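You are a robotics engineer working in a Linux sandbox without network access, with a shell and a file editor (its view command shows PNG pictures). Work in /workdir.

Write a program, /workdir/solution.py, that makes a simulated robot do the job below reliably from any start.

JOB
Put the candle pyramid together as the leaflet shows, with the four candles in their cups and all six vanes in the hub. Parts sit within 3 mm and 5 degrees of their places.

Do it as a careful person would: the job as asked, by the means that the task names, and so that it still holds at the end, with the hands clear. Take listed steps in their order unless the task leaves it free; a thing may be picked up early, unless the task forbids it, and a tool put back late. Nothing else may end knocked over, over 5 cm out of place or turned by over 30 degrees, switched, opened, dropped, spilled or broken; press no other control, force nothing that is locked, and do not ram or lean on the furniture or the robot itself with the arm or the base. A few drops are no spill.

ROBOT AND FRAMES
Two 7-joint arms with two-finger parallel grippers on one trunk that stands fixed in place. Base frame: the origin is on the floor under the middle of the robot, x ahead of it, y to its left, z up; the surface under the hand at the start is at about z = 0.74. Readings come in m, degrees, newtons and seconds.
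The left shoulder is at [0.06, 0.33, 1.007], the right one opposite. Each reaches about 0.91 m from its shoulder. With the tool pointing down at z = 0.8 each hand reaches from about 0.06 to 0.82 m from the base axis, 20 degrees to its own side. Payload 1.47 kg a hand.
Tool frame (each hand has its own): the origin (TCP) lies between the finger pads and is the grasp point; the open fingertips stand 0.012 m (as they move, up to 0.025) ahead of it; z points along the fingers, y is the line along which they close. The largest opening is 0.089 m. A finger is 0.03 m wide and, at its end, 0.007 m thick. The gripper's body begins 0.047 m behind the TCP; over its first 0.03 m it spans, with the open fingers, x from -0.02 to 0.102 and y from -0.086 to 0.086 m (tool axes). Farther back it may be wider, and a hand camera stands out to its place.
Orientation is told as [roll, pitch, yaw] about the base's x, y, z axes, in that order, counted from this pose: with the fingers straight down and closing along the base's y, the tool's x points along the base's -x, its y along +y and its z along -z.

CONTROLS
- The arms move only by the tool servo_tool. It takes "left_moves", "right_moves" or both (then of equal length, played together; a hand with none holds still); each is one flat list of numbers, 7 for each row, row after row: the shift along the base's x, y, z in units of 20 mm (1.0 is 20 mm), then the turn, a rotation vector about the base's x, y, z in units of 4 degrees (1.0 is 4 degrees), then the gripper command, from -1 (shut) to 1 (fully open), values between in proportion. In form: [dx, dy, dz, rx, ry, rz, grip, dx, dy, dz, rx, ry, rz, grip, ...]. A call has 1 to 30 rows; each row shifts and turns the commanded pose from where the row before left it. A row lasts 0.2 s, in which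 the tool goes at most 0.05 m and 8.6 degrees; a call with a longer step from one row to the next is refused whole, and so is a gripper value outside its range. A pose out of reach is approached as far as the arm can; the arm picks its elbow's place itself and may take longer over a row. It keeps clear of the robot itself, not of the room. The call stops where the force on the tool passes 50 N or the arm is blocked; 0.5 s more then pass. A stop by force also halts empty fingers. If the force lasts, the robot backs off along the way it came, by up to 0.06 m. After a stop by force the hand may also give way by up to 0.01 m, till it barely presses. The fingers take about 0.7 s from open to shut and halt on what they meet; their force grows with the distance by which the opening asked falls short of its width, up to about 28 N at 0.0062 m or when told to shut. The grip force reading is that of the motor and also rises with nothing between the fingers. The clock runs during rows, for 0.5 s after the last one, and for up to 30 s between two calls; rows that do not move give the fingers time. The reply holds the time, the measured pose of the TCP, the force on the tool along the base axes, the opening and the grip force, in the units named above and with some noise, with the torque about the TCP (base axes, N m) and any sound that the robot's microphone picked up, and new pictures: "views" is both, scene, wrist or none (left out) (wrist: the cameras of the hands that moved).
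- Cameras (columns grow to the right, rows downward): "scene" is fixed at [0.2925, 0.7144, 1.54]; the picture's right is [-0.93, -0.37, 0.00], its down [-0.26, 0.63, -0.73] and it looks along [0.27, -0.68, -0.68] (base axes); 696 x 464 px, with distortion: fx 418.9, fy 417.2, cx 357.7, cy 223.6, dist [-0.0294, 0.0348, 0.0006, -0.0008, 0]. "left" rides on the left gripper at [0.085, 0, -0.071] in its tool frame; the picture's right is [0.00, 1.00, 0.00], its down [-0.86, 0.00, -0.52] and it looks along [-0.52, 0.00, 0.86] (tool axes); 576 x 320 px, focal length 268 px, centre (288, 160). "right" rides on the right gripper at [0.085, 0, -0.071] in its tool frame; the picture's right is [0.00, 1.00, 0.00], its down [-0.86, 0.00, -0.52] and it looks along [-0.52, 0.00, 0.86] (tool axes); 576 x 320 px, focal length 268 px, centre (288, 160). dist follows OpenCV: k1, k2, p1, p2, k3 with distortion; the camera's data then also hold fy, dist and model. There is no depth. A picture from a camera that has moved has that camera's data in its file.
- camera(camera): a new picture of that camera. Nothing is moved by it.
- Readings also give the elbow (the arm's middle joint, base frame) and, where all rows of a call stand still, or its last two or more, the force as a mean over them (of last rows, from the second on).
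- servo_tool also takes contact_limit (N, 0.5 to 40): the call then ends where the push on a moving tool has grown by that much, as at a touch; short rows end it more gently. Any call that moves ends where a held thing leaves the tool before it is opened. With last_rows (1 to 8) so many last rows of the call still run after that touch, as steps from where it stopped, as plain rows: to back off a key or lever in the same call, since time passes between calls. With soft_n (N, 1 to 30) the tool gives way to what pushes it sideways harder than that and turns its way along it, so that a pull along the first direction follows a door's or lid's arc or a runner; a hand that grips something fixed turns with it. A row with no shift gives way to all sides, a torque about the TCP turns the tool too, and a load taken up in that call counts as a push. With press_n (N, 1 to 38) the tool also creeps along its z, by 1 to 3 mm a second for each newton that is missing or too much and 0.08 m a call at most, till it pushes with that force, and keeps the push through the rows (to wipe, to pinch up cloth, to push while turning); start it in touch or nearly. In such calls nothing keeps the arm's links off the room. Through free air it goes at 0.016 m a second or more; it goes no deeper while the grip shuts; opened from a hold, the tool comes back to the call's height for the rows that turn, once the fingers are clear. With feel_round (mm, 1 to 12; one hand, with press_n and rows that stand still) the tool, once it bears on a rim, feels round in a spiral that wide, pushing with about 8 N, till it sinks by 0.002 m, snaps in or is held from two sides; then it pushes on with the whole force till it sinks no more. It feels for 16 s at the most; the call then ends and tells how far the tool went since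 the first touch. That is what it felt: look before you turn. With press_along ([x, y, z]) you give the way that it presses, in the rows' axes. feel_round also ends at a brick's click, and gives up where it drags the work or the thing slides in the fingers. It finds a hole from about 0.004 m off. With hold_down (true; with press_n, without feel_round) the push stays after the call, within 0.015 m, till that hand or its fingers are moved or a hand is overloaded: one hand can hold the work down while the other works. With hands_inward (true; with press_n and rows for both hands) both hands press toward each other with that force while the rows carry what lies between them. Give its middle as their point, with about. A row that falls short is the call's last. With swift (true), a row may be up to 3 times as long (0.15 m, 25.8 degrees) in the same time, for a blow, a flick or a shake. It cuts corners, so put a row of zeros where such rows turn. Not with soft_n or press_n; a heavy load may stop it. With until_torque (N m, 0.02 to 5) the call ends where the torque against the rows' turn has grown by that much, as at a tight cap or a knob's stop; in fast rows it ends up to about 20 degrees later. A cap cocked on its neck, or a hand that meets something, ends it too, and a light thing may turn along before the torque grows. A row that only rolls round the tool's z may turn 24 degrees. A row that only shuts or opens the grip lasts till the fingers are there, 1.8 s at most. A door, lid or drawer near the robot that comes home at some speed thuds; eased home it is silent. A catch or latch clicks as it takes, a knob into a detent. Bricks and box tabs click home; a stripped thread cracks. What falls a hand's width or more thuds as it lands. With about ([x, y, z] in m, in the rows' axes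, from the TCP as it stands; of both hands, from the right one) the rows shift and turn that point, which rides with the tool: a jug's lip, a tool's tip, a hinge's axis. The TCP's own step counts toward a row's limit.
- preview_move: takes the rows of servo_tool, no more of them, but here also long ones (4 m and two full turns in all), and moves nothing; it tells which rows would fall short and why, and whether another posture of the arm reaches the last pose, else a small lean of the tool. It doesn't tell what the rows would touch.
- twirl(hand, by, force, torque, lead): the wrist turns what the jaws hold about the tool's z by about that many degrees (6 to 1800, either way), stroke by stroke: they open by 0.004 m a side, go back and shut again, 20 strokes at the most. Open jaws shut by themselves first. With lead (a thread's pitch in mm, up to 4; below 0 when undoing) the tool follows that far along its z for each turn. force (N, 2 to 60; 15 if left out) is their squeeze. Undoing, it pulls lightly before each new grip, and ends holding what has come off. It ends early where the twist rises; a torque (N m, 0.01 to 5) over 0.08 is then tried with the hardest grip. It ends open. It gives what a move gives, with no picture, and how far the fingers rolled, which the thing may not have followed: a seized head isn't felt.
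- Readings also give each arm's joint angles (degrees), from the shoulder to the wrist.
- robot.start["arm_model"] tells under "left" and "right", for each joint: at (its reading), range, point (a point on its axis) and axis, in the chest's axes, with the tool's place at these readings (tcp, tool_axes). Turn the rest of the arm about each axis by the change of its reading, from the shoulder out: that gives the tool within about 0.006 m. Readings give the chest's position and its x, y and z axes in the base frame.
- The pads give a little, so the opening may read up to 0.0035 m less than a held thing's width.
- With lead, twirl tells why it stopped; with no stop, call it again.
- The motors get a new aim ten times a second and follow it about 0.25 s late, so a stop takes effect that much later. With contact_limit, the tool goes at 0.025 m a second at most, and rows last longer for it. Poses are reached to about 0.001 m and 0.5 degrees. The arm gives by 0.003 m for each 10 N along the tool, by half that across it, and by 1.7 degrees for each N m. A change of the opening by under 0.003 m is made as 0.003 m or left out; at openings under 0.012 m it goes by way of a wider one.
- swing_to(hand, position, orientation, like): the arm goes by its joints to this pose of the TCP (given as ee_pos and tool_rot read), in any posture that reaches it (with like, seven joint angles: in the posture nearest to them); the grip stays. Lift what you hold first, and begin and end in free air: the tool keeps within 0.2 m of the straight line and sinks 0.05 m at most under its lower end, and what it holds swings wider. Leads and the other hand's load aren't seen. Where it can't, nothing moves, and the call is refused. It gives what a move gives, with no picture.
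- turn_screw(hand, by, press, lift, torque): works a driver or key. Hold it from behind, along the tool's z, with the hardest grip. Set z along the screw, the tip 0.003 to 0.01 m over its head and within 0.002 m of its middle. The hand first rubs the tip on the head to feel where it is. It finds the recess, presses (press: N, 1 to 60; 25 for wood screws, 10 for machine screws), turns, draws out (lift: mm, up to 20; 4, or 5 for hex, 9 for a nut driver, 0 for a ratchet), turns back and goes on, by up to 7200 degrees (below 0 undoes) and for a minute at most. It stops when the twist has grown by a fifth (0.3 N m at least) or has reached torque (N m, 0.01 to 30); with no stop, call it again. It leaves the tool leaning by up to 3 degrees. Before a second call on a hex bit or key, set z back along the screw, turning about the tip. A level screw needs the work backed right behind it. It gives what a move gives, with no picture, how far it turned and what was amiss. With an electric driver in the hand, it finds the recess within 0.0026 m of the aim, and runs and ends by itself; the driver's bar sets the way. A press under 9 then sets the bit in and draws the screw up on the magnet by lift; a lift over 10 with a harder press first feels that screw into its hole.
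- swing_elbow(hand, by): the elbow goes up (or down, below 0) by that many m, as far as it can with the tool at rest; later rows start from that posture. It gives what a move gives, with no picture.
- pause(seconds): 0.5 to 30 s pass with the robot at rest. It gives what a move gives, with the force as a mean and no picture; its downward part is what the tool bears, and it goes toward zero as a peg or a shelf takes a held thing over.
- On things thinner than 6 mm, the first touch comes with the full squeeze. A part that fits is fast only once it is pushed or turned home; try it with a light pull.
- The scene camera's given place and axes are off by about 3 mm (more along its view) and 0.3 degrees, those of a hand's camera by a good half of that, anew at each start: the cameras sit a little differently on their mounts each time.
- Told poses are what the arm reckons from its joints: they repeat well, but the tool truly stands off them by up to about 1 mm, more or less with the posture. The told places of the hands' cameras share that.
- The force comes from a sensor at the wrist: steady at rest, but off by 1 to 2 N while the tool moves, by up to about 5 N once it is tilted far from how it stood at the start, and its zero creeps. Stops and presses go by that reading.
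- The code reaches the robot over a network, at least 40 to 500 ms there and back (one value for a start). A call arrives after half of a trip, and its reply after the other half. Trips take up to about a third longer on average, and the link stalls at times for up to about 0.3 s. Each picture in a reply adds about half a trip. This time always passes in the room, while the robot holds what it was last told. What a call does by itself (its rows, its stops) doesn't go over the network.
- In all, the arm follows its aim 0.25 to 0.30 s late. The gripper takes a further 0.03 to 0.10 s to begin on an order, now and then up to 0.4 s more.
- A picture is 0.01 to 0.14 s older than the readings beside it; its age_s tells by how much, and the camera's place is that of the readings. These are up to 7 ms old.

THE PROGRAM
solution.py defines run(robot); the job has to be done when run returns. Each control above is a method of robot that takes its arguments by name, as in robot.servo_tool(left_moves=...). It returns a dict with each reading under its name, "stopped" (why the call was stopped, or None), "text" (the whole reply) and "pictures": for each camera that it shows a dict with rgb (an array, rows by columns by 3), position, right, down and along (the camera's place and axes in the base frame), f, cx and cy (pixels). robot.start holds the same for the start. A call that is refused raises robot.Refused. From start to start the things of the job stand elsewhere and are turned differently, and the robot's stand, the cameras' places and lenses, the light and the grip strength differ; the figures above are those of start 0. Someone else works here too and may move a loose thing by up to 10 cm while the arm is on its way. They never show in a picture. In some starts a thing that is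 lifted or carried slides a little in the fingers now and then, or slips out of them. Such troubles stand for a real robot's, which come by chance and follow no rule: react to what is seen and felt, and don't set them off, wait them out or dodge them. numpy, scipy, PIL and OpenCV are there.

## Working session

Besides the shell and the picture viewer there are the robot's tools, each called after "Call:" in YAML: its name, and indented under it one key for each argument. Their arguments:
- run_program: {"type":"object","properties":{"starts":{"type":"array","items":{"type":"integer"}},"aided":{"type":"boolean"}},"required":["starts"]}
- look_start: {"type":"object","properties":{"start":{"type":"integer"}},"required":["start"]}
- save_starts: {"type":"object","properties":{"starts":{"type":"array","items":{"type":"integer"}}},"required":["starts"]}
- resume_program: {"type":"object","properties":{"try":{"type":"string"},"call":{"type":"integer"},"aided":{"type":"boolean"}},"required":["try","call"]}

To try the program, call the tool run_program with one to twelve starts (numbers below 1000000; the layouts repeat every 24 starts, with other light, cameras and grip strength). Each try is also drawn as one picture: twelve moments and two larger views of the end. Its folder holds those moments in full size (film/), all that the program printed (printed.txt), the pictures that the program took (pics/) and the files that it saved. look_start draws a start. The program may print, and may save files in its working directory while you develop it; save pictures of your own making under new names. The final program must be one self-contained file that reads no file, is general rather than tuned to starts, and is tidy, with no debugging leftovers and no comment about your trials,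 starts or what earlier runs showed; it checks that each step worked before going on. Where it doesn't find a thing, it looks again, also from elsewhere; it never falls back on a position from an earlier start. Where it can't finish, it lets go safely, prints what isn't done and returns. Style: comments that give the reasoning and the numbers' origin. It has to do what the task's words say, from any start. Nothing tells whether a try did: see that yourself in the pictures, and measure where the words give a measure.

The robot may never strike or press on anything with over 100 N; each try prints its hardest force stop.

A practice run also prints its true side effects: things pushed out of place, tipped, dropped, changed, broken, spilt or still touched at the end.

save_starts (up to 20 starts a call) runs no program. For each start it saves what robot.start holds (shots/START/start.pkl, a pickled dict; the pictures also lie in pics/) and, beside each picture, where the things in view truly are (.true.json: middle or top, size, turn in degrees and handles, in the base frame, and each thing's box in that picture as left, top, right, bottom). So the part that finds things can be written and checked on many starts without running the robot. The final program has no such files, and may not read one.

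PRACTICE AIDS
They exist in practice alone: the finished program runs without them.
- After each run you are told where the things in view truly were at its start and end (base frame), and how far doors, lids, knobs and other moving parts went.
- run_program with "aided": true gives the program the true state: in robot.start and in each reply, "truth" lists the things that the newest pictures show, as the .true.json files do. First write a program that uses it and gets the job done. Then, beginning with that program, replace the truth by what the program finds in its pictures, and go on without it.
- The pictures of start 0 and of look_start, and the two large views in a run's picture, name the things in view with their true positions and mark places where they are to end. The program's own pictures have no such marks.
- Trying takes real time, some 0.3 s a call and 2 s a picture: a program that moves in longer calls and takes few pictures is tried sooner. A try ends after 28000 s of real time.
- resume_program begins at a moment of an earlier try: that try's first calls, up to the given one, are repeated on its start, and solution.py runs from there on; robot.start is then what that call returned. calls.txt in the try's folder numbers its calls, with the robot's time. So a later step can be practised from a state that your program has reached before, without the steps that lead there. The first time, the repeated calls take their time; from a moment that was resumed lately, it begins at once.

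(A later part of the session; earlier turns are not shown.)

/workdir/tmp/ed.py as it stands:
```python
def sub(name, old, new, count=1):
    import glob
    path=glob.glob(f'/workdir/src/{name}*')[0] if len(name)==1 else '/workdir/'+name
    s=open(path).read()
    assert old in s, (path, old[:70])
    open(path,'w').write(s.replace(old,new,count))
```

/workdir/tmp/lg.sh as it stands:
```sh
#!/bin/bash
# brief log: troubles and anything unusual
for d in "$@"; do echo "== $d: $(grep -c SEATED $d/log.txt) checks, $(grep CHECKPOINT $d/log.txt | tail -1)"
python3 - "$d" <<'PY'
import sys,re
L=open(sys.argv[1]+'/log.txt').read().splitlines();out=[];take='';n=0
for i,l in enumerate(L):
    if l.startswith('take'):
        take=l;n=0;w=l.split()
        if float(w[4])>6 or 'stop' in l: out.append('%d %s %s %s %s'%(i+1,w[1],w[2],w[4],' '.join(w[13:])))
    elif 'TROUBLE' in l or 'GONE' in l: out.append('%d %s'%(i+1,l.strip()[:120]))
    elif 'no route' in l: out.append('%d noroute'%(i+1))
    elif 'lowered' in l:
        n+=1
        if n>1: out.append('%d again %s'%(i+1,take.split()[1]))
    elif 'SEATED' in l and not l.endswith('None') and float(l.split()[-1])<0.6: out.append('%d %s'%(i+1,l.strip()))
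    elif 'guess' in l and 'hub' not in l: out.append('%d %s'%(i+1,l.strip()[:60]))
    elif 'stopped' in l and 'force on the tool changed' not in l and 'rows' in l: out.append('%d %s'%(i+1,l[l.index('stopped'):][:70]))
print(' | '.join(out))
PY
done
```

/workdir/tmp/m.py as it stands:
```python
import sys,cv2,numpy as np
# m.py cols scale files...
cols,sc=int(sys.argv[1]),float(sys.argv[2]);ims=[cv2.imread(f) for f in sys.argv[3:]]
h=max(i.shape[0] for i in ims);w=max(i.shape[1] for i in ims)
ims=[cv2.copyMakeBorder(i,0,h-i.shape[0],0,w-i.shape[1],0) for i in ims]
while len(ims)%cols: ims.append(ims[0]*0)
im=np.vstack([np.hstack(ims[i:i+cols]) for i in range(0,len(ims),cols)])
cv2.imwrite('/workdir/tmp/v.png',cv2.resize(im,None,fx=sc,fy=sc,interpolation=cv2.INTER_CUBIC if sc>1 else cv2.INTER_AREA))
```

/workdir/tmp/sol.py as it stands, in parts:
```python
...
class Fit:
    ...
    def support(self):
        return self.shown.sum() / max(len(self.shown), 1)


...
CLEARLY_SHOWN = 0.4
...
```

```bash
cd /workdir && cat src/g_look.py && cat src/c_vision.py
```

```text
# ---------------------------------------------------------------------------
# Looking: the survey of the mat, and close measurements of single parts.
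# ---------------------------------------------------------------------------

LOOK_DOWN = frame(axes=np.array([[0, -1, 0], [-1, 0, 0], [0, 0, -1.0]]))
# Views that cover one half of the mat, each spot from several sides: the point looked
# at (x, y to the arm's side), the camera's distance, its azimuth and its lean.
SURVEY = [(0.36, 0.42, 0.45, 0, -18), (0.56, 0.44, 0.45, 0, -10), (0.76, 0.42, 0.46, 0, 3),
          (0.75, 0.14, 0.46, -15, 3), (0.55, 0.08, 0.45, -20, -12), (0.37, 0.12, 0.45, -15, -20)]
SECOND_LOOK = [(0.34, 0.3, 0.42, 30, -25), (0.6, 0.55, 0.44, 35, 5), (0.88, 0.5, 0.52, 15, 22),
               (0.9, 0.22, 0.54, -10, 24), (0.7, -0.02, 0.48, -35, 14), (0.4, -0.05, 0.44, -50, 8)]
# How loosely a seated part sits in its carrier, in its own axes. Holes are about 0.3 mm too wide.
PLAY = {"turntable": spread((0.3, 0.3, 0.7), (1, 1, 0)), "tree": spread((0.5, 0.5, 2), (1, 1, 0)),
        "pillar": spread((0.3, 0.3, 1), (0.4, 0.4, 0)), "bar": spread((0.7, 0.7, 1), (0.15, 0.15, 0.3)),
        "candle": spread((1, 1, 2), (2, 2, 0)), "hub": spread((0.6, 0.6, 2), (1, 1, 5)),
        "vane": spread((0.4, 0.4, 2), (2, 2, 1.5)), "base": spread((2, 2, 0.8), (0.1, 0.1, 1.5))}
# The share of a part's edges that a picture shows is 0.6 to 0.9 where it is, and under 0.3 where it isn't.
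CLEARLY_SHOWN = 0.4


def looking(target, distance, azimuth, lean):
    """The tool's pose when its camera looks at the target, leaning from straight down towards the azimuth."""
    return frame(target) @ turn("z", azimuth) @ turn("y", -lean) @ LOOK_DOWN @ shift(z=-distance) @ inverse(CAMERA)


def carriers(part):
    """The part and those under it, down to the base."""
    return [part] + (carriers(part.seat.carrier) if part.seat else [])


def displace(rig, part, pose):
    """Give a part a new pose; what it carries goes along."""
    motion = pose @ inverse(part.pose)
    for other in rig.parts:
        if part in carriers(other):
            other.pose = motion @ other.pose


def forget(rig, part):
    """Take a part off the list, with what it carried, so that the next survey searches for them."""
    rig.parts = [other for other in rig.parts if part not in carriers(other)]


def pinch(arm):
    """The spot where the pads hold a part. It can slide between them and turn about their normal."""
    return arm.tool @ shift(z=fingertip(arm.opening) - 0.012)


def refit(rig, views, parts, reach=5):
    """Fit these parts together to the pictures and correct their poses. Returns for each part
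    how well the pictures show its edges (0 to 1), or None where it is hidden.

    The first picture counts as exact; the others may be off as a whole, as the arms'
    readings are. So the parts' places to each other come out better than their places in the room.
    """
    motions = []  # for each: a frame as it stands, where it is expected, and how far it may be from there
    for part in parts:
        holder = next((arm for arm in rig.arms if arm.held is part), None)
        if holder:
            sigma = spread(3, 6) if holder.grip.rough else spread((2, 0.3, 2), (0.5, 1, 0.5))
            motions.append((pinch(holder), pinch(holder), sigma))
        elif part.seat:
            if part.kind in (*ROUND, "hub"):
                part.seat.local = part.seat.local @ turn("z", heading(inverse(part.seat.pose) @ part.pose))
            motions.append((part.pose, part.seat.pose, PLAY[part.kind]))
        elif part.kind == "base":
            motions.append((part.pose, shift(*part.pose[:2, 3], TABLE) @ turn("z", heading(part.pose)), PLAY["base"]))
        else:
            tips = 2 if part.kind == "turntable" or (part.kind == "vane" and tilt(part.pose) > 10) else 0.3
            motions.append((frame(part.middle), frame(part.middle), spread((2.5, 2.5, 0.7), (tips, tips, 2.5))))
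    motions += [(frame(parts[0].middle), frame(parts[0].middle), spread(0.8, 0.1))] * (len(views) - 1)
    origins, pivots, sigmas = zip(*motions)
    undo = [inverse(origin) for origin in origins]

    def motion(indices, unknowns):
        total = np.eye(4)
        for k in indices:
            total = pivots[k] @ nudge(unknowns[6 * k:6 * k + 6]) @ undo[k] @ total
        return total

    def chain(part):
        return [parts.index(link) for link in carriers(part) if link in parts]

    sightings = [Sighting(view, part.shape, lambda u, links=chain(part) + [len(parts) + v - 1] * (v > 0), pose=part.pose:
                          motion(links, u) @ pose, rig.blockers(part))
                 for v, view in enumerate(views) for part in parts]
    start = np.concatenate([as_step(inverse(pivot) @ origin) for pivot, origin in zip(pivots, origins)])
    fit = fit_edges(sightings, np.concatenate(sigmas), reach, start)
    for part, pose in [(part, motion(chain(part), fit.unknowns) @ part.pose) for part in rig.parts]:
        part.pose = pose
    for arm in rig.arms:
        if arm.held:
            arm.hold = inverse(arm.tool) @ arm.held.pose
    shown = [fit.shown[fit.owners % len(parts) == k] for k in range(len(parts))]
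    fitted(rig, views, parts, fit, shown)  #D
    return {part: edges.mean() if len(edges) > 20 else None for part, edges in zip(parts, shown)}


def best_guess(rig, views, parts, guesses, pivot, sigma):
    """Of these motions of the frame `pivot`, the one that lays the most of the parts' edges on
    the pictures, after a fit. The first guess, the likeliest, has a head start."""
    def fit_from(guess):
        return fit_edges([Sighting(view, part.shape, lambda u, part=part: pivot @ guess @ nudge(u) @ inverse(pivot) @ part.pose,
                                   rig.blockers(*parts)) for view in views for part in parts], sigma, reach=7)

    fits = [fit_from(guess) for guess in guesses]
    index = int(np.argmax([fit.support + 0.04 * (fit is fits[0]) for fit in fits]))
    dbg("      guess", parts[0].kind, fmt(guesses[index] @ nudge(fits[index].unknowns)), [round(float(fit.support), 2) for fit in fits][:12])  #D
    return pivot @ guesses[index] @ nudge(fits[index].unknowns) @ inverse(pivot)


def find_rotor(rig, views):
    """The hub turns at a touch. The colour of its vanes tells roughly where to, else its slots do."""
    hub, vanes = rig.one("hub"), [vane for vane in rig.all_of("vane") if vane.seat]
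    held = [(arm.held.shape, arm.held.pose) for arm in rig.arms if arm.held]

    def colour(angle):
        motion = hub.pose @ turn("z", angle) @ inverse(hub.pose)
        return sum(fill(views, Part("vane", motion @ vane.pose), held) for vane in vanes)

    angles = sorted(range(4, 360, 4), key=colour)[-4:] if vanes else range(6, 60, 6)
    motion = best_guess(rig, views, [hub] + vanes, [turn("z", angle) for angle in (0, *angles)], hub.pose,
                        spread(1.5, (0.5, 0.5, 4)))
    displace(rig, hub, hub.pose @ turn("z", heading(inverse(hub.pose) @ motion @ hub.pose)))


def find_in_hand(rig, arm, views):
    """Search for a held part that has slid down or swung round between the pads."""
    down = inverse(arm.tool)[:3, :3] @ -UP * (1, 0, 1)
    # From one guess to the next its far end moves by 5 mm, which a fit can bridge.
    length = np.linalg.norm(carry(arm.held.pose, arm.held.shape.corners) - pinch(arm)[:3, 3], axis=1).max()
    guesses = [frame(down * slide) @ turn("y", swing * sign) for slide in (0, 0.007, 0.014)
               for swing in np.arange(0, 36, np.degrees(0.005 / length)) for sign in (1, -1)[:1 + (swing > 0)]]
    motion = best_guess(rig, views, [arm.held], guesses, pinch(arm), spread((3, 0.5, 3), (1, 4, 1)))
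    arm.held.pose = motion @ arm.held.pose
    arm.hold = inverse(arm.tool) @ arm.held.pose


def borne_out(rig, views, part, support):
    """Whether a part's edges and colour are where they should be. What is hidden is taken on trust."""
    return support is None or (support > CLEARLY_SHOWN and fill(views, part, rig.blockers(part)) > 0.45)


def clearly_gone(rig, views, part, support):
    return support is not None and support < 0.3 and fill(views, part, rig.blockers(part)) < 0.4


def settle(part):
    """One picture tells distance poorly, but a loose part lies on the mat or stands square in the rack."""
    racked = shift(*part.pose[:2, 3], TABLE) @ turn("z", heading(part.pose)) @ RACKED
    if tilt(part.pose) > 10 and abs(over_mat(part)) < 0.0035:
        part.pose = shift(z=-over_mat(part)) @ part.pose
    elif part.kind == "vane" and tilt(part.pose) < 10 and gap(part.pose, racked) < 0.005:
        part.pose = racked


def viewpoints(rig, arm, points, other_tools, distances=(0.18, 0.23, 0.3)):
    """Tool poses from which the arm's camera sees these points well, the best first. They keep clear
    of the other hand at each of `other_tools`. They look along the line that its fingers close on,
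    which shows what its own camera can't: how far away things are, and how a held part has swung."""
    centre, other = points.mean(axis=0), rig.other(arm)
    tools = np.array([looking(centre, distance, azimuth, lean) for distance in distances
                      for azimuth in range(0, 360, 15) for lean in (-75, -65, -50, -35, 0, 20)])
    eyes = (tools @ CAMERA)[:, :3, 3]
    prices = 15 * np.linalg.norm(eyes - centre, axis=1) - 4 * np.abs(unit(eyes - centre) @ other.tool[:3, 1])
    strain = arm.posture(tools).strain
    prices += 2 * strain ** 2
    for tool in other_tools:
        fit = np.isfinite(prices) & (strain < 0.9)
        spare = np.zeros(len(tools))
        spare[fit] = rig.room(arm, tools[fit], FULL_OPENING, other_tool=(tool, other.opening))
        prices[spare < 0.012] = np.inf
    best = [index for (index,) in ranked(prices)[:60]]
    for index in best:
        hidden = np.zeros(len(points), bool)
        for shape, pose in rig.blockers() + other.outline:
            hidden |= shape.hides(carry(inverse(pose), points), carry(inverse(pose), eyes[index]))
        prices[index] += 8 * hidden.mean()
    return tools[sorted(best, key=lambda index: prices[index])]


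def watch(rig, arm, points, *others):
    """Bring the free hand's camera to bear on the points. Tells whether it could."""
    if any(rig.try_travel(arm, tool, FULL_OPENING) for tool in viewpoints(rig, arm, points, *others)[:5]):
        return True
    rig.park(arm)
    return False


def look_over(rig, spots):
    """Pictures of the mat from each free hand, taken from higher up where the pyramid is in the way."""
    views = {arm: [] for arm in rig.arms if not arm.held}
    for arm in rig.arms:
        rig.park(arm)
    for arm in views:
        rig.set_opening(arm, FULL_OPENING)
        for x, y, distance, azimuth, lean in spots:
            for more in (0, 0.04, 0.08):
                tool = looking((x, y * arm.side, TABLE), distance + more, azimuth * arm.side, lean)
                if rig.room(arm, tool[None], FULL_OPENING)[0] > 0.02 and rig.try_travel(arm, tool):
                    views[arm].append(rig.snap(arm))
                    break
        rig.park(arm)
    return views


def poll(views):
    """The votes over the whole reach of the arms, in cells of 4 mm."""
    return Votes(views, (0.2, -0.8), (1.05, 0.8), 0.004)


def calibrate(rig, by_arm):
    """Find how each camera sits on its hand."""
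    for views in by_arm.values():
        fit_mount(views)
    base, quality = Search(poll(sum(by_arm.values(), [])), "base").best([])
    for arm, views in by_arm.items():
        arm.mount, fit = fit_mount(views, base if quality > 1 else None)
        dbg("mount", arm.name, fmt(arm.mount), "%.2f" % fit.support)  #D


def still_there(rig, votes, part):
    views = [view for view in votes.nearest_views(part.middle) if np.linalg.norm(view.eye - part.middle) < 0.6]
    if views and part.kind == "hub" and part.seat:
        find_rotor(rig, views)
    # Seated parts hide each other from above; they are checked from close by while the work goes on.
    if not views or part.seat or any(arm.held is part for arm in rig.arms):
        return True
    return borne_out(rig, views, part, refit(rig, views, [part], reach=4)[part])


def survey(rig):
    """Bring the list of things up to date: keep those that are still there, and search for the rest."""
    views = []
    for spots in (SURVEY, SECOND_LOOK):
        by_arm = look_over(rig, spots)
        if rig.mat is None:
            calibrate(rig, by_arm)
        views += sum(by_arm.values(), [])
        votes = poll(views)
        rig.mat = rig.mat or votes.mat_corners()
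        votes.claim_beyond(*rig.mat)
        for base in rig.all_of("base"):
            if not still_there(rig, votes, base):
                found, quality = Search(votes, "base").best([])
                if quality > 0.7:
                    displace(rig, base, max(found.pose @ spins("bar"), key=lambda pose: pose[:3, 0] @ base.pose[:3, 0]))
        known = rig.all_of("leaflet", "base") or list(filter(None, [votes.leaflet()]))
        known += [part for part in rig.all_of(*STEPS, *HOLDERS) if still_there(rig, votes, part)]
        [dbg("   GONE", part.kind, part.middle.round(3)) for part in rig.parts if part not in known]  #D
        take_stock(votes, known)
        rig.parts = known
        for part in rig.all_of(*STEPS):
            settle(part)
        if all(len(rig.all_of(kind)) >= count for kind, count in KIT.items()):
            break


# ---------------------------------------------------------------------------
# Pictures, and fitting a shape's edges to them.
# ---------------------------------------------------------------------------

COLOURS = ["unseen", "other", "mat", "fir", "red", "white", "dark", "light"]  # brass counts as light wood


class View:
    """A hand camera's picture, with where the camera, its own fingers and the other hand stood."""

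    def __init__(self, picture, mount, tool, opening, other_hand=()):
        axes = np.column_stack([picture["right"], picture["down"], picture["along"]])
        self.told = frame(picture["position"], Rotation.from_matrix(axes).as_matrix())
        self.pose = self.told @ mount
        self.tool, self.opening = tool, opening
        self.hands = [(finger_shadow(round(opening, 3)), tool), *other_hand]
        self.focal = picture["f"]
        self.centre = np.array([picture["cx"], picture["cy"]]) - 0.5  # as an array index
        self.rgb = np.asarray(picture["rgb"], np.float32)
        self.size = np.array(self.rgb.shape[1::-1])

    @property
    def eye(self):
        return self.pose[:3, 3]

    def project(self, points):
        local = (points - self.eye) @ self.pose[:3, :3]
        return self.centre + self.focal * local[..., :2] / np.maximum(local[..., 2:], 1e-3)

    def covers(self, pixels, border=2):
        return np.all((pixels >= border) & (pixels <= self.size - 1 - border), axis=-1)

    def onto(self, pixels, height):
        """Where the sight lines of these pixels meet the level plane at this height."""
        flat = (np.asarray(pixels, float) - self.centre) / self.focal
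        sight = np.concatenate([flat, np.ones_like(flat[..., :1])], axis=-1) @ self.pose[:3, :3].T
        return self.eye + sight * (height - self.eye[2]) / np.minimum(sight[..., 2:], -1e-3)

    def sees(self, points, blockers, fingers=True):
        """Which points lie in the picture with no (shape, pose) and no hand in front of them."""
        seen = self.covers(self.project(points))
        for shape, pose in self.hands[0 if fingers else 1:] + list(blockers):
            back = inverse(pose)
            seen[seen] = ~shape.hides(carry(back, points[seen]), carry(back, self.eye))
        return seen

    def edges_of(self, shape, pose, blockers, fingers=True):
        """The shape's visible edge points and directions, in its own frame."""
        eye = carry(inverse(pose), self.eye)
        points, tangents = shape.contour(eye)
        ends = points + (points - eye) * bool(shape.plain)  # on an outline, the sight line goes on past the body
        seen = ~shape.hides(ends, eye)
        seen[seen] = self.sees(carry(pose, points[seen]), blockers, fingers)
        return points[seen], tangents[seen]

    def silhouette(self, shape, pose, border):
        """The pixels that a shape covers, and a border round them."""
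        mask = np.zeros(self.rgb.shape[:2], np.uint8)
        for solid in shape.solids:
            corners = carry(pose, solid.corners)
            corners = corners[(corners - self.eye) @ self.pose[:3, 2] > 0.01]
            if len(corners) > 2:
                cv2.fillConvexPoly(mask, cv2.convexHull(self.project(corners).round().astype(np.int32)), 1)
        return cv2.dilate(mask, cv2.getStructuringElement(cv2.MORPH_ELLIPSE, (2 * border + 1,) * 2)) > 0

    def colours(self):
        """Each pixel's index in COLOURS. Taken as log ratios to the mat's green, the colours
        hardly change with light and camera; the limits lie midway between the measured ones."""
        logs = np.log(cv2.GaussianBlur(self.rgb, (0, 0), 0.7) + 6)
        tones = np.stack([logs[..., 0] - logs[..., 1], logs[..., 2] - logs[..., 1], logs[..., 1]])
        greenish = (tones[0] < -0.12) & (tones[0] > -0.5) & (tones[1] < 0.12) & (tones[2] > 3.8)
        mat = np.median(tones[:, greenish], axis=1) if greenish.mean() > 0.02 else np.array([-0.21, -0.16, 4.76])
        red, blue, bright = tones - mat[:, None, None]
        tests = {"fir": red < -0.2, "mat": (red < 0.12) & (bright > -1), "red": (red > 0.75) & (blue > -0.5),
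                 "dark": (red > 0.3) & (blue - 0.25 * bright > -0.13), "other": bright < -1,
                 "white": (red < 0.31) & (blue > -0.03), "light": red > 0.15}
        return np.select(list(tests.values()), [COLOURS.index(name) for name in tests], 1).astype(np.uint8)

    def labels(self):
        """The colours, with what the hands cover marked as unseen."""
        return self.colours * ~np.any([self.silhouette(shape, pose, 4) for shape, pose in self.hands], axis=0)

    def steps_across(self, pixels, normals, reach, colour=None):
        """Colour steps along each normal: their offsets in pixels and how likely each is an edge.
        With a colour, only the steps near the border of that colour count."""
        def sampled(image, aside=0):
            at = ((pixels + aside * normals[:, ::-1] * (1, -1))[:, None] + offsets[:, None] * normals[:, None]).astype(np.float32)
            return cv2.remap(image, at[..., 0], at[..., 1], cv2.INTER_CUBIC, borderMode=cv2.BORDER_REPLICATE)

        offsets = np.arange(-reach - 2, reach + 2.1, 0.5)
        profile = sum(sampled(self.rgb, aside) for aside in (-1, 0, 1)) / 3  # averaging along the edge calms the grain
        slope = np.linalg.norm(ndimage.gaussian_filter1d(profile, 1.2, axis=1, order=1, mode="nearest"), axis=2) * 2
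        if colour:
            inside = sampled(np.float32(self.colours == COLOURS.index(colour)))
            border = np.abs(ndimage.gaussian_filter1d(inside, 2.5, axis=1, order=1, mode="nearest")) * 2
            # That border also counts as a step of 30 grey levels, for where both sides are dark.
            slope = np.hypot(slope * np.minimum(10 * border, 1), 30 * border)
        before, here, after = slope[:, :-2], slope[:, 1:-1], slope[:, 2:]
        peak = (here > before) & (here >= after)
        places = offsets[1:-1] + 0.25 * (before - after) / np.minimum(before - 2 * here + after, -1e-9) * peak
        # Grain stays under about 6 grey levels a pixel. Sharpening puts weaker
        # echoes up to 2.5 pixels beside a true edge.
        strongest = ndimage.maximum_filter1d(slope, 11, axis=1)[:, 1:-1]
        return places, peak * here ** 2 / (here ** 2 + 6.0 ** 2) * here / (strongest + 1e-9)


@dataclass
class Sighting:
    """A shape in a picture; `place` gives its pose for a vector of unknowns."""
    view: View
    shape: Shape
    place: Callable
    blockers: Sequence = ()
    fingers: bool = True  # whether the camera's own fingers can hide it


@dataclass
class Fit:
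    unknowns: np.ndarray
    shown: np.ndarray  # for each visible model edge point, how clearly its picture shows it (0 to 1)
    owners: np.ndarray  # and the sighting that it belongs to
    doubt: np.ndarray  # covariance of the unknowns
    pose: np.ndarray = None

    @property
    def support(self):
        return self.shown.sum() / max(len(self.shown), 1)


def fit_edges(sightings, sigma, reach=5, start=None):
    """Find the unknowns, each about 0 +- sigma, that lay the shapes' edges on the pictures' edges.

    `reach` is how many pixels away an edge is looked for. Each model point is
    drawn to the nearby colour steps, within a width that shrinks.
    """
    size = len(sigma)
    fit = Fit(np.zeros(size) if start is None else start, np.zeros(0), np.zeros(0, int), np.diag(sigma ** 2))
    for first, last in [(reach / 2, 2.0)] * (reach > 8) + [(min(reach, 8) / 2, 1.0), (1.2, 0.6), (0.7, 0.45)]:
        rows, places, weights, owners = [], [], [], []
        for index, item in enumerate(sightings):
            view, pose = item.view, item.place(fit.unknowns)
            points, tangents = view.edges_of(item.shape, pose, item.blockers, item.fingers)
            if len(points):
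                pixels = view.project(carry(pose, points))
                normals = unit(view.project(carry(pose, points + tangents * 1e-4)) - pixels)[:, ::-1] * (1, -1)
                moved = [view.project(carry(item.place(fit.unknowns + step), points)) for step in np.diag(sigma) * 1e-3]
                rows.append(np.einsum("knd,nd->nk", np.array(moved) - pixels, normals) * 1e3)
                offsets, strengths = view.steps_across(pixels, normals, np.ceil(2 * first), item.shape.plain)
                places.append(offsets)
                weights.append(strengths)
                owners += [index] * len(points)
        if not rows:
            break
        rows, places, weights, step = np.vstack(rows), np.vstack(places), np.vstack(weights), np.zeros(size)
        for width in np.geomspace(max(first, last), last, 10):
            pull = weights * np.exp(-0.5 * ((places - (rows @ step)[:, None]) / width) ** 2)
            total = pull.sum(axis=1)
            target = (pull * places).sum(axis=1) / (total + 1e-9)
            # Neighbouring points share their errors, so each counts as a one-pixel measure.
            weighted = rows.T * total / (total + 0.15) / max(width, 1.0) ** 2
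            doubt = np.linalg.inv(weighted @ rows + np.eye(size))
            step = doubt @ (weighted @ target - fit.unknowns / sigma)
        close = np.abs(places - (rows @ step)[:, None]) < 0.8
        fit = Fit(fit.unknowns + step * sigma, (weights * close).max(axis=1), np.array(owners),
                  doubt * np.outer(sigma, sigma))
    return fit


def fit_pose(shape, prior, views, sigma, about=None, blockers=(), reach=5, start=None):
    """Fit one shape, which is within `sigma` of `prior` as a motion of the frame `about`."""
    about = prior if about is None else about
    within = inverse(about) @ prior

    def place(step):
        return about @ nudge(step) @ within

    fit = fit_edges([Sighting(view, shape, place, blockers) for view in views], sigma, reach, start)
    fit.pose = place(fit.unknowns)
    return fit


def fit_mount(views, base=None):
    """Where one hand's camera truly sits: from its own fingers and, for the
    turn, from the base lying level on the table. Corrects the views."""
    def seen_as(view, pose, unknowns):
        return view.pose @ inverse(view.pose @ nudge(unknowns[:6])) @ pose

    outline = finger_outline(views[0].opening)
    sightings = [Sighting(view, outline, lambda u, view=view: seen_as(view, view.tool @ nudge(u[6:12]), u), fingers=False)
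                 for view in views]
    # The mount is off by up to 5 mm and half a degree; the fingers repeat to 0.3 mm.
    sigma = np.r_[spread(2.5, 0.3), spread(0.3, 0.1)]
    if base:
        sightings += [Sighting(view, base.shape, lambda u, view=view: seen_as(view, base.pose @ nudge(u[12:]), u))
                      for view in views]
        sigma = np.r_[sigma, spread((3, 3, 0.1), (0.02, 0.02, 2))]
    fit = fit_edges(sightings, sigma, reach=8 if base else 18)
    for view in views:
        view.pose = view.pose @ nudge(fit.unknowns[:6])
    return inverse(views[0].told) @ views[0].pose, fit
```

```bash
cd /workdir && python3 tmp/m.py 2 1 runs/022_start39/fit104.jpg runs/022_start31/fit078.jpg; python3 -c "
from PIL import Image
print(Image.open('/workdir/tmp/v.png').size, Image.open('/workdir/runs/022_start39/fit104.jpg').size)"
```

```text
(2304, 320) (1152, 320)
```

```bash
cd /workdir && python3 tmp/m.py 1 1.3 runs/022_start39/fit104.jpg runs/022_start31/fit078.jpg; grep -n "fit104\|fit105" runs/022_start39/log.txt | head; grep -n "fit078" runs/022_start31/log.txt | head
```

```text
(no output)
```

View /workdir/tmp/v.png

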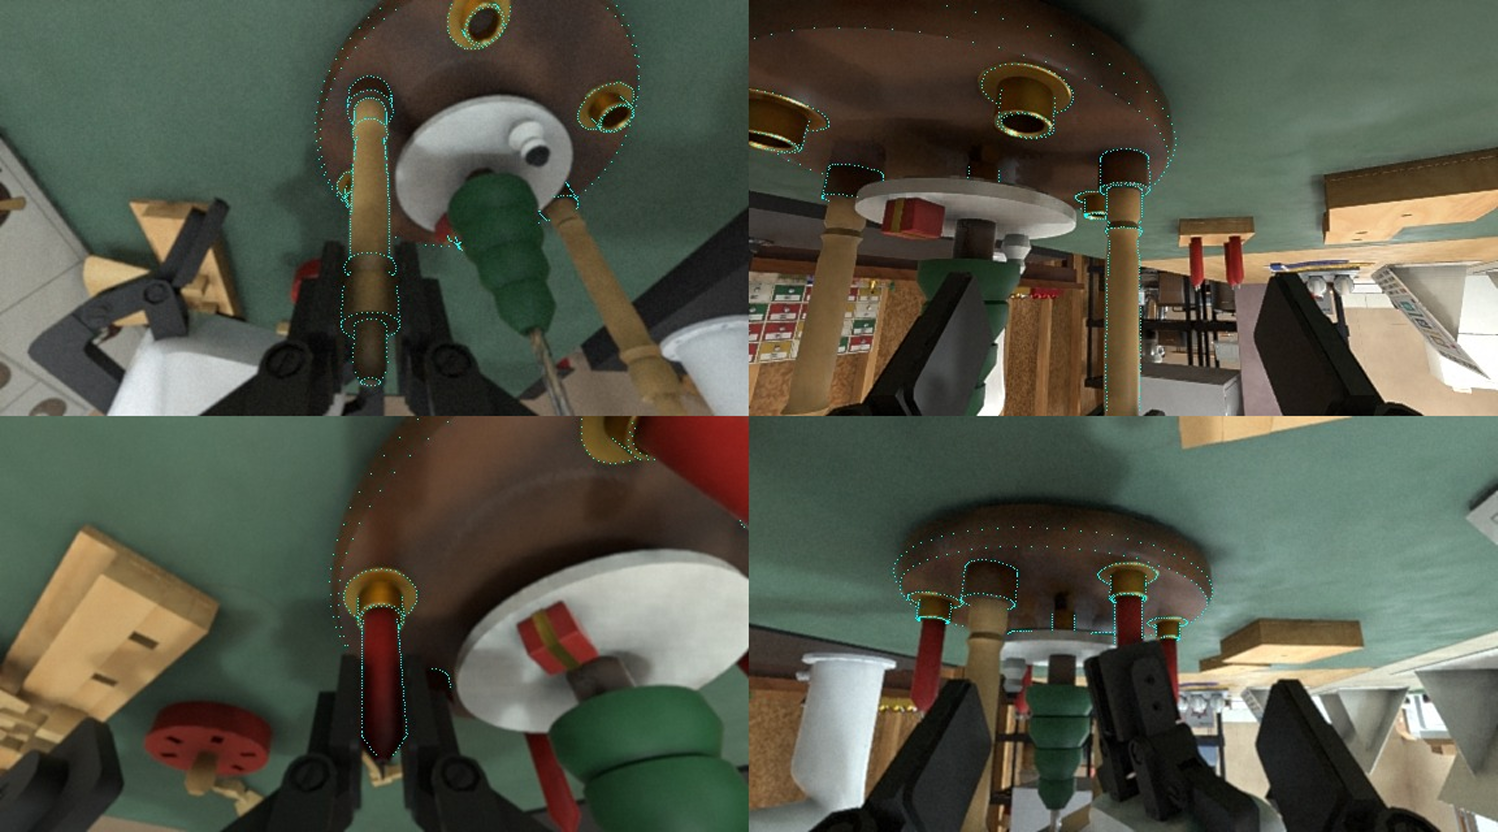

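```bash
cd /workdir && cat tmp/ed.py && python3 - <<'E'
import sys; sys.path.insert(0,'tmp')
from ed import sub
sub('h','if (support[part] or 0) < 0.45:','if (support[part] or 0) < CLEARLY_SHOWN:')
E
python3 build.py && python3 -c "import solution" && rm -rf tmp/src_027 && cp -r src tmp/src_027; cat dev/hooks.py
```

```text
def sub(name, old, new, count=1):
    import glob
    path=glob.glob(f'/workdir/src/{name}*')[0] if len(name)==1 else '/workdir/'+name
    s=open(path).read()
    assert old in s, (path, old[:70])
    open(path,'w').write(s.replace(old,new,count))
import pickle as _pk, time as _time, os as _os
_LOG=None
def dbg(*a):
    global _LOG
    if _LOG is None: _LOG=open('log.txt','w')
    print(*a,file=_LOG,flush=True)
U6=np.array([1e3,1e3,1e3,57.2958,57.2958,57.2958])
def fmt(pose): return str(((as_step(pose)*U6).round(1)+0.0).tolist())
_NAME={'pyramid base':'base','turntable':'turntable','wooden fir tree':'tree','pillar':'pillar','bridge bar':'bar','candle':'candle','vane hub':'hub','vane':'vane'}
_N=[0,0]
def seen(view,reply):
    tr=reply.get('truth');view.truth=(tr['things'] if isinstance(tr,dict) else tr) or []
    _N[0]+=1;view.number=_N[0]
def fitted(rig,views,parts,fit,shown):
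    _N[1]+=1
    dbg('    fit %d views'%_N[1],[v.number for v in views],'offs',[(fit.unknowns[6*k:6*k+3]*1000).round(1).tolist() for k in range(len(parts),len(parts)+len(views)-1)])
    newest=max(views,key=lambda v:v.number)
    T=newest.truth+[t for v in views for t in v.truth]
    for k,p in enumerate(parts):
        c=[t for t in T if _NAME.get(t['name'])==p.kind and np.linalg.norm(p.middle-t['centre'])<0.03]
        t=min(c,key=lambda t:round(np.linalg.norm(p.middle-t['centre']),2),default=None)
        dbg('       %-9s sup %.2f n%4d fill %.2f'%(p.kind,shown[k].mean() if len(shown[k]) else 0,len(shown[k]),fill(views,p,rig.blockers(p))),'d',((fit.unknowns[6*k:6*k+6]*U6).round(1)+0.0).tolist(),
            'T %s tilt %.1f/%.1f'%(((p.middle-t['centre'])*1000).round(1).tolist(),tilt(p.pose),t['tilt']) if t else '')
    if len(views)<=2 and all(np.linalg.norm(v.eye-parts[0].middle)<0.4 for v in views):
        ims=[]
        for v in views:
            im=v.rgb[...,::-1].astype(np.uint8).copy()
            for p in parts:
                px=v.project(carry(p.pose,v.edges_of(p.shape,p.pose,rig.blockers(p))[0])).round().astype(int)
                im[px[:,1],px[:,0]]=(255,255,0)
            ims.append(im)
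        cv2.imwrite('fit%03d.jpg'%_N[1],np.hstack(ims),[cv2.IMWRITE_JPEG_QUALITY,92])
_T=[0.0,0]
def sent(rig,arm,poses,reply):
    old=arm.tool; arm.read(reply); _T[0]=reply['time']
    dev=(arm.elbow-arm.posture(arm.tool[None]).elbow[0])*1000
    dbg("         rows",arm.name,len(poses),"err",fmt(inverse(poses[-1])@arm.tool),"F",arm.force.round(1),"w %.1f"%(arm.opening*1000),'ELB %s'%dev.round() if np.linalg.norm(dev)>70 else '',(reply["stopped"] or "")[:75],"t %.1f"%reply["time"])
def checkpoint(rig):
    _T[1]+=1
    dbg('CHECKPOINT',_T[1],'seated',sum(bool(p.seat) for p in rig.parts),'t %.1f'%_T[0],'cpu %.0f'%_time.process_time())
    if not any(a.held for a in rig.arms):
        _pk.dump(dict(parts=[(p.kind,p.pose,p.seat and (rig.parts.index(p.seat.carrier),p.seat.local,p.seat.depth)) for p in rig.parts],mat=rig.mat,mounts=[a.mount for a in rig.arms],grips=[a.grip_command for a in rig.arms],tools=[a.tool for a in rig.arms],t=_T[0]),open('state%d.pkl'%_T[1],'wb'))
```

Call:
run_program:
  starts: [38,11,16,19,21,22]
  aided: true

```text
start 38: the program ran to its end; ended at 1195 s after 670 calls; force stops 0; side effects: none; picture: runs/027_start38/film.png
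truly, at the start (base frame, m): pyramid base middle [0.619, -0.057, 0.764], turned -80.0 degrees; turntable middle [0.696, -0.261, 0.854], turned -89.0 degrees; wooden fir tree middle [0.422, -0.229, 0.777], turned 168.0 degrees; pillar middle [0.693, -0.39, 0.825], turned -106.0 degrees; pillar middle [0.679, -0.438, 0.825], turned -106.0 degrees; bridge bar middle [0.601, 0.288, 0.747], turned 94.0 degrees; candle middle [0.55, -0.262, 0.781], turned -90.0 degrees; candle middle [0.596, -0.262, 0.781], turned -90.0 degrees; candle middle [0.55, -0.308, 0.781], turned -90.0 degrees; candle middle [0.596, -0.308, 0.781], turned -90.0 degrees; vane hub middle [0.589, 0.129, 0.765], turned -89.0 degrees; vane middle [0.723, 0.375, 0.763], turned 0.0 degrees; vane middle [0.342, 0.057, 0.753], turned 117.0 degrees; vane middle [0.657, 0.466, 0.753], turned -156.0 degrees; vane middle [0.723, 0.219, 0.763], turned 0.0 degrees; vane middle [0.723, 0.167, 0.763], turned 0.0 degrees
truly, at the end (base frame, m): pyramid base middle [0.619, -0.057, 0.764], turned -80.0 degrees; turntable middle [0.618, -0.057, 0.872], turned -71.0 degrees; wooden fir tree middle [0.618, -0.057, 0.855], turned -164.0 degrees; pillar middle [0.606, 0.02, 0.844], turned 173.0 degrees; pillar middle [0.632, -0.134, 0.844], turned -81.0 degrees; bridge bar middle [0.619, -0.057, 0.914], turned -80.0 degrees; candle middle [0.675, 0.004, 0.799], turned -178.0 degrees; candle middle [0.692, -0.097, 0.799], turned 97.0 degrees; candle middle [0.563, -0.119, 0.799], turned 161.0 degrees; candle middle [0.546, -0.018, 0.799], turned 118.0 degrees; vane hub middle [0.617, -0.056, 0.966], turned -67.0 degrees; vane middle [0.586, 0.017, 0.964], turned 113.0 degrees; vane middle [0.57, -0.119, 0.966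], turned -127.0 degrees; vane middle [0.539, -0.046, 0.964], turned 173.0 degrees; vane middle [0.696, -0.066, 0.967], turned -7.0 degrees; vane middle [0.648, -0.129, 0.967], turned -67.0 degrees
The candle pyramid is put together.

start 11: the program ran to its end; ended at 1126 s after 709 calls; force stops 0; side effects: none; picture: runs/027_start11/film.png
truly, at the start (base frame, m): pyramid base middle [0.544, 0.008, 0.764], turned -90.0 degrees; turntable middle [0.698, -0.216, 0.854], turned -106.0 degrees; wooden fir tree middle [0.445, -0.163, 0.777], turned -43.0 degrees; pillar middle [0.776, -0.337, 0.825], turned -111.0 degrees; pillar middle [0.758, -0.384, 0.825], turned -111.0 degrees; bridge bar middle [0.441, 0.31, 0.747], turned 76.0 degrees; candle middle [0.539, -0.329, 0.781], turned -87.0 degrees; candle middle [0.585, -0.326, 0.781], turned -87.0 degrees; candle middle [0.542, -0.375, 0.781], turned -87.0 degrees; candle middle [0.588, -0.372, 0.781], turned -87.0 degrees; vane hub middle [0.584, 0.344, 0.765], turned 1.0 degrees; vane middle [0.688, 0.511, 0.753], turned -45.0 degrees; vane middle [0.723, 0.373, 0.763], turned 0.0 degrees; vane middle [0.723, 0.321, 0.763], turned 0.0 degrees; vane middle [0.723, 0.269, 0.763], turned 0.0 degrees; vane middle [0.723, 0.217, 0.763], turned 0.0 degrees
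truly, at the end (base frame, m): pyramid base middle [0.544, 0.008, 0.764], turned -90.0 degrees; turntable middle [0.544, 0.008, 0.872], turned -80.0 degrees; wooden fir tree middle [0.544, 0.008, 0.855], turned -35.0 degrees; pillar middle [0.544, 0.086, 0.844], turned -163.0 degrees; pillar middle [0.545, -0.07, 0.844], turned -73.0 degrees; bridge bar middle [0.544, 0.008, 0.914], turned 90.0 degrees; candle middle [0.61, -0.043, 0.799], turned -135.0 degrees; candle middle [0.609, 0.06, 0.799], turned -174.0 degrees; candle middle [0.479, -0.043, 0.799], turned -25.0 degrees; candle middle [0.479, 0.059, 0.799], turned 90.0 degrees; vane hub middle [0.543, 0.008, 0.966], turned 31.0 degrees; vane middle [0.545, -0.071, 0.966], turned -89.0 degrees; vane middle [0.611, 0.049, 0.966], turned 31.0 degrees; vane middle [0.613, -0.03, 0.966], turned -29.0 degrees
Setback: the hub has slipped out of the left hand.
The candle pyramid is put together.

start 16: the program ran to its end; ended at 1334 s after 709 calls; force stops 0; side effects: none; picture: runs/027_start16/film.png
truly, at the start (base frame, m): pyramid base middle [0.563, -0.102, 0.764], turned -92.0 degrees; turntable middle [0.847, -0.277, 0.838], turned -62.0 degrees; wooden fir tree middle [0.348, -0.44, 0.777], turned 43.0 degrees; pillar middle [0.727, -0.42, 0.825], turned -108.0 degrees; pillar middle [0.712, -0.468, 0.825], turned -108.0 degrees; bridge bar middle [0.418, 0.106, 0.747], turned 30.0 degrees; candle middle [0.557, -0.361, 0.781], turned -106.0 degrees; candle middle [0.601, -0.373, 0.781], turned -106.0 degrees; candle middle [0.544, -0.405, 0.781], turned -106.0 degrees; candle middle [0.589, -0.418, 0.781], turned -106.0 degrees; vane hub middle [0.592, 0.134, 0.765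], turned -179.0 degrees; vane middle [0.723, 0.325, 0.763], turned 0.0 degrees; vane middle [0.723, 0.273, 0.763], turned 0.0 degrees; vane middle [0.817, 0.415, 0.753], turned 12.0 degrees; vane middle [0.469, 0.378, 0.753], turned -173.0 degrees; vane middle [0.723, 0.117, 0.763], turned 0.0 degrees
truly, at the end (base frame, m): pyramid base middle [0.563, -0.102, 0.764], turned -92.0 degrees; turntable middle [0.563, -0.103, 0.872], turned 5.0 degrees; wooden fir tree middle [0.563, -0.102, 0.855], turned -167.0 degrees; pillar middle [0.566, -0.024, 0.844], turned -137.0 degrees; pillar middle [0.56, -0.18, 0.844], turned -76.0 degrees; bridge bar middle [0.563, -0.103, 0.914], turned -92.0 degrees; candle middle [0.5, -0.049, 0.799], turned 43.0 degrees; candle middle [0.63, -0.054, 0.799], turned 95.0 degrees; candle middle [0.626, -0.156, 0.799], turned -108.0 degrees; candle middle [0.496, -0.151, 0.799], turned -42.0 degrees; vane hub middle [0.563, -0.103, 0.966], turned 117.0 degrees; vane middle [0.484, -0.099, 0.965], turned 177.0 degrees; vane middle [0.642, -0.107, 0.966], turned -3.0 degrees; vane middle [0.526, -0.033, 0.966], turned 117.0 degrees; vane middle [0.606, -0.037, 0.966], turned 57.0 degrees; vane middle [0.599, -0.173, 0.965], turned -63.0 degrees
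Setback: the vane has rolled over where it was laid down.
The candle pyramid is put together.

start 19: the program ran to its end; ended at 1467 s after 854 calls; force stops 0; side effects: none; picture: runs/027_start19/film.png
truly, at the start (base frame, m): pyramid base middle [0.47, -0.042, 0.764], turned 4.0 degrees; turntable middle [0.889, -0.185, 0.838], turned 88.0 degrees; wooden fir tree middle [0.336, -0.255, 0.777], turned -79.0 degrees; pillar middle [0.697, -0.344, 0.825], turned -93.0 degrees; pillar middle [0.694, -0.394, 0.825], turned -93.0 degrees; bridge bar middle [0.486, 0.211, 0.747], turned -87.0 degrees; candle middle [0.52, -0.273, 0.781], turned -110.0 degrees; candle middle [0.563, -0.288, 0.781], turned -110.0 degrees; candle middle [0.504, -0.316, 0.781], turned -110.0 degrees; candle middle [0.547, -0.331, 0.781], turned -110.0 degrees; vane hub middle [0.575, 0.164, 0.765], turned -76.0 degrees; vane middle [0.553, 0.462, 0.753], turned -166.0 degrees; vane middle [0.723, 0.373, 0.763], turned 0.0 degrees; vane middle [0.558, 0.3, 0.753], turned -94.0 degrees; vane middle [0.723, 0.269, 0.763], turned 0.0 degrees; vane middle [0.405, 0.211, 0.753], turned 86.0 degrees
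truly, at the end (base frame, m): pyramid base middle [0.47, -0.042, 0.764], turned 4.0 degrees; turntable middle [0.47, -0.041, 0.872], turned -161.0 degrees; wooden fir tree middle [0.47, -0.041, 0.855], turned -79.0 degrees; pillar middle [0.548, -0.036, 0.844], turned 93.0 degrees; pillar middle [0.392, -0.046, 0.844], turned -41.0 degrees; bridge bar middle [0.47, -0.041, 0.914], turned -176.0 degrees; candle middle [0.517, 0.027, 0.799], turned -7.0 degrees; candle middle [0.423, -0.11, 0.799], turned -152.0 degrees; candle middle [0.525, -0.104, 0.799], turned 135.0 degrees; candle middle [0.415, 0.021, 0.799], turned -21.0 degrees; vane hub middle [0.47, -0.04, 0.966], turned 95.0 degrees; vane middle [0.404, -0.085, 0.966], turned -145.0 degrees; vane middle [0.398, -0.007, 0.965], turned 155.0 degrees; vane middle [0.541, -0.075, 0.966], turned -25.0 degrees; vane middle [0.535, 0.005, 0.965], turned 35.0 degrees
Setback: the vane has slipped out of the left hand.
Setback: the left arm didn't get where it was sent (it fell short).
Setback: the vane has rolled over where it was laid down.
Setback: the left arm didn't get where it was sent (it fell short).
The candle pyramid is put together.

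start 21: the program ran to its end; ended at 1558 s after 775 calls; force stops 0; side effects: none; picture: runs/027_start21/film.png
truly, at the start (base frame, m): pyramid base middle [0.617, -0.155, 0.764], turned -92.0 degrees; turntable middle [0.514, -0.592, 0.848], turned -146.0 degrees; wooden fir tree middle [0.398, -0.229, 0.777], turned -48.0 degrees; pillar middle [0.803, -0.472, 0.825], turned -111.0 degrees; pillar middle [0.785, -0.519, 0.825], turned -111.0 degrees; bridge bar middle [0.507, 0.001, 0.747], turned 7.0 degrees; candle middle [0.505, -0.423, 0.781], turned -96.0 degrees; candle middle [0.551, -0.428, 0.781], turned -96.0 degrees; candle middle [0.5, -0.468, 0.781], turned -96.0 degrees; candle middle [0.546, -0.474, 0.781], turned -96.0 degrees; vane hub middle [0.589, 0.221, 0.765], turned 3.0 degrees; vane middle [0.568, 0.35, 0.753], turned 11.0 degrees; vane middle [0.723, 0.223, 0.763], turned 0.0 degrees; vane middle [0.723, 0.171, 0.763], turned 0.0 degrees; vane middle [0.396, 0.176, 0.753], turned 113.0 degrees; vane middle [0.723, 0.067, 0.763], turned 0.0 degrees
truly, at the end (base frame, m): pyramid base middle [0.617, -0.155, 0.764], turned -92.0 degrees; turntable middle [0.617, -0.154, 0.872], turned -102.0 degrees; wooden fir tree middle [0.616, -0.154, 0.855], turned 59.0 degrees; pillar middle [0.614, -0.233, 0.844], turned -1.0 degrees; pillar middle [0.621, -0.077, 0.844], turned -152.0 degrees; bridge bar middle [0.618, -0.155, 0.914], turned 88.0 degrees; candle middle [0.55, -0.203, 0.799], turned 59.0 degrees; candle middle [0.68, -0.208, 0.799], turned -50.0 degrees; candle middle [0.554, -0.101, 0.799], turned 159.0 degrees; candle middle [0.685, -0.106, 0.799], turned -82.0 degrees; vane hub middle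 [0.617, -0.154, 0.966], turned -16.0 degrees; vane middle [0.541, -0.131, 0.965], turned 164.0 degrees; vane middle [0.56, -0.208, 0.966], turned -136.0 degrees; vane middle [0.598, -0.077, 0.965], turned 104.0 degrees; vane middle [0.674, -0.099, 0.965], turned 44.0 degrees; vane middle [0.693, -0.176, 0.966], turned -16.0 degrees
Setback: the tree isn't where it was seen.
Setback: the vane has rolled over where it was laid down.
The candle pyramid is put together.

start 22: the program ran to its end; ended at 1636 s after 885 calls; force stops 0; side effects: none; picture: runs/027_start22/film.png
truly, at the start (base frame, m): pyramid base middle [0.572, -0.11, 0.764], turned -99.0 degrees; turntable middle [0.846, -0.265, 0.848], turned -71.0 degrees; wooden fir tree middle [0.321, -0.208, 0.777], turned -60.0 degrees; pillar middle [0.75, -0.454, 0.825], turned -99.0 degrees; pillar middle [0.743, -0.503, 0.825], turned -99.0 degrees; bridge bar middle [0.561, 0.261, 0.747], turned 73.0 degrees; candle middle [0.587, -0.405, 0.781], turned -108.0 degrees; candle middle [0.63, -0.419, 0.781], turned -108.0 degrees; candle middle [0.572, -0.449, 0.781], turned -108.0 degrees; candle middle [0.616, -0.463, 0.781], turned -108.0 degrees; vane hub middle [0.566, 0.094, 0.765], turned -94.0 degrees; vane middle [0.713, 0.32, 0.763], turned 2.0 degrees; vane middle [0.399, 0.195, 0.753], turned 174.0 degrees; vane middle [0.716, 0.216, 0.763], turned 2.0 degrees; vane middle [0.693, 0.433, 0.753], turned 84.0 degrees; vane middle [0.719, 0.112, 0.763], turned 2.0 degrees
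truly, at the end (base frame, m): pyramid base middle [0.572, -0.11, 0.764], turned -99.0 degrees; turntable middle [0.572, -0.111, 0.872], turned 11.0 degrees; wooden fir tree middle [0.571, -0.111, 0.855], turned 80.0 degrees; pillar middle [0.561, -0.188, 0.844], turned 36.0 degrees; pillar middle [0.584, -0.034, 0.844], turned -69.0 degrees; bridge bar middle [0.572, -0.11, 0.914], turned 81.0 degrees; candle middle [0.515, -0.05, 0.799], turned -80.0 degrees; candle middle [0.645, -0.07, 0.799], turned -37.0 degrees; candle middle [0.629, -0.171, 0.799], turned -148.0 degrees; candle middle [0.5, -0.151, 0.799], turned -39.0 degrees; vane hub middle [0.571, -0.111, 0.966], turned -158.0 degrees; vane middle [0.645, -0.082, 0.966], turned 22.0 degrees; vane middle [0.498, -0.14, 0.965], turned -158.0 degrees; vane middle [0.56, -0.189, 0.966], turned -98.0 degrees; vane middle [0.583, -0.033, 0.965], turned 82.0 degrees; vane middle [0.633, -0.16, 0.966], turned -38.0 degrees
Setback: the vane has rolled over where it was laid down.
Setback: the vane has slipped out of the left hand.
Setback: the vane has rolled over where it was laid down.
The candle pyramid is put together.
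```

```bash
cd /workdir && tmp/lg.sh runs/027_*
```

```text
== runs/027_start11: 16 checks, CHECKPOINT 19 seated 16 t 1061.8 cpu 91
254 again tree | 268 again tree | 293 again tree | 573 stopped in row 5 (left hand): the held thing left the tool; the comman | 574 TROUBLE the hub has slipped out of the left hand
== runs/027_start16: 16 checks, CHECKPOINT 19 seated 16 t 1263.7 cpu 107
165 vane left 5.8 12 stop | 183 TROUBLE the vane has rolled over where it was laid down | 244 GONE vane [0.321 0.402 0.749] | 348 guess pillar [-2.3, -0.1, 1.8, 0.0, 0.6, 0.0] [0.54, 0.43, 0 | 471 again bar | 490 again bar | 558 guess candle [1.9, -0.8, 0.0, -0.8, -1.3, 0.0] [0.57, 0.56,  | 572 guess candle [2.5, 0.0, 4.2, -0.4, -0.7, 0.1] [0.51, 0.47, 0 | 972 vane left 7.7 6 second | 986 guess vane [-0.1, -0.2, 0.0, 0.0, 0.0, -0.1] [0.56, 0.57, 0. | 1033 guess vane [-0.8, -0.4, 0.8, -0.6, -0.1, 0.4] [0.59, 0.58, 0
== runs/027_start19: 16 checks, CHECKPOINT 22 seated 16 t 1418.3 cpu 126
173 vane left 8.1 2 stop | 318 guess pillar [0.1, 0.0, -0.2, 0.0, 0.0, 0.0] [0.58, 0.58, 0. | 326 guess pillar [0.1, 0.0, -0.2, 0.0, 0.0, 0.0] [0.57, 0.58, 0. | 336 guess pillar [-0.4, 0.0, -0.7, 0.0, 0.3, 0.0] [0.6, 0.6, 0.6 | 757 stopped in row 5 (left hand): the held thing left the tool; the comman | 758 TROUBLE the vane has slipped out of the left hand | 815 TROUBLE the left arm didn't get where it was sent (it fell short) | 850 TROUBLE the vane has rolled over where it was laid down | 887 GONE vane [ 0.389 -0.239  0.747] | 1055 TROUBLE the left arm didn't get where it was sent (it fell short)
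== runs/027_start21: 16 checks, CHECKPOINT 20 seated 16 t 1493.1 cpu 106
161 vane left 5.8 12 stop | 197 guess turntable [5.7, -0.2, 2.7, -0.1, -1.7, 0.1] [0.46, 0.4 | 225 TROUBLE the tree isn't where it was seen | 286 GONE tree [ 0.396 -0.229  0.778] | 579 guess candle [-1.9, 0.0, 2.1, -0.1, 5.8, 0.0] [0.62, 0.62, 0 | 598 again candle | 808 guess vane [4.8, 0.3, 10.8, -0.6, 4.8, 0.3] [0.39, 0.43, 0.3 | 938 vane left 7.7 12 stop | 957 TROUBLE the vane has rolled over where it was laid down | 989 GONE vane [0.319 0.073 0.748]
== runs/027_start22: 16 checks, CHECKPOINT 22 seated 16 t 1562.2 cpu 126
158 vane left 5.8 12 stop | 176 TROUBLE the vane has rolled over where it was laid down | 238 GONE vane [0.327 0.083 0.748] | 683 stopped in row 8 (left hand): the held thing left the tool; the comman | 684 TROUBLE the vane has slipped out of the left hand | 849 vane left 6.9 12 stop | 867 TROUBLE the vane has rolled over where it was laid down | 904 GONE vane [0.323 0.004 0.747] | 981 vane left 7.0 15 second | 1052 vane left 13.8 36 stop
== runs/027_start38: 16 checks, CHECKPOINT 19 seated 16 t 1132.1 cpu 86
848 vane left 7.7 12 stop
```

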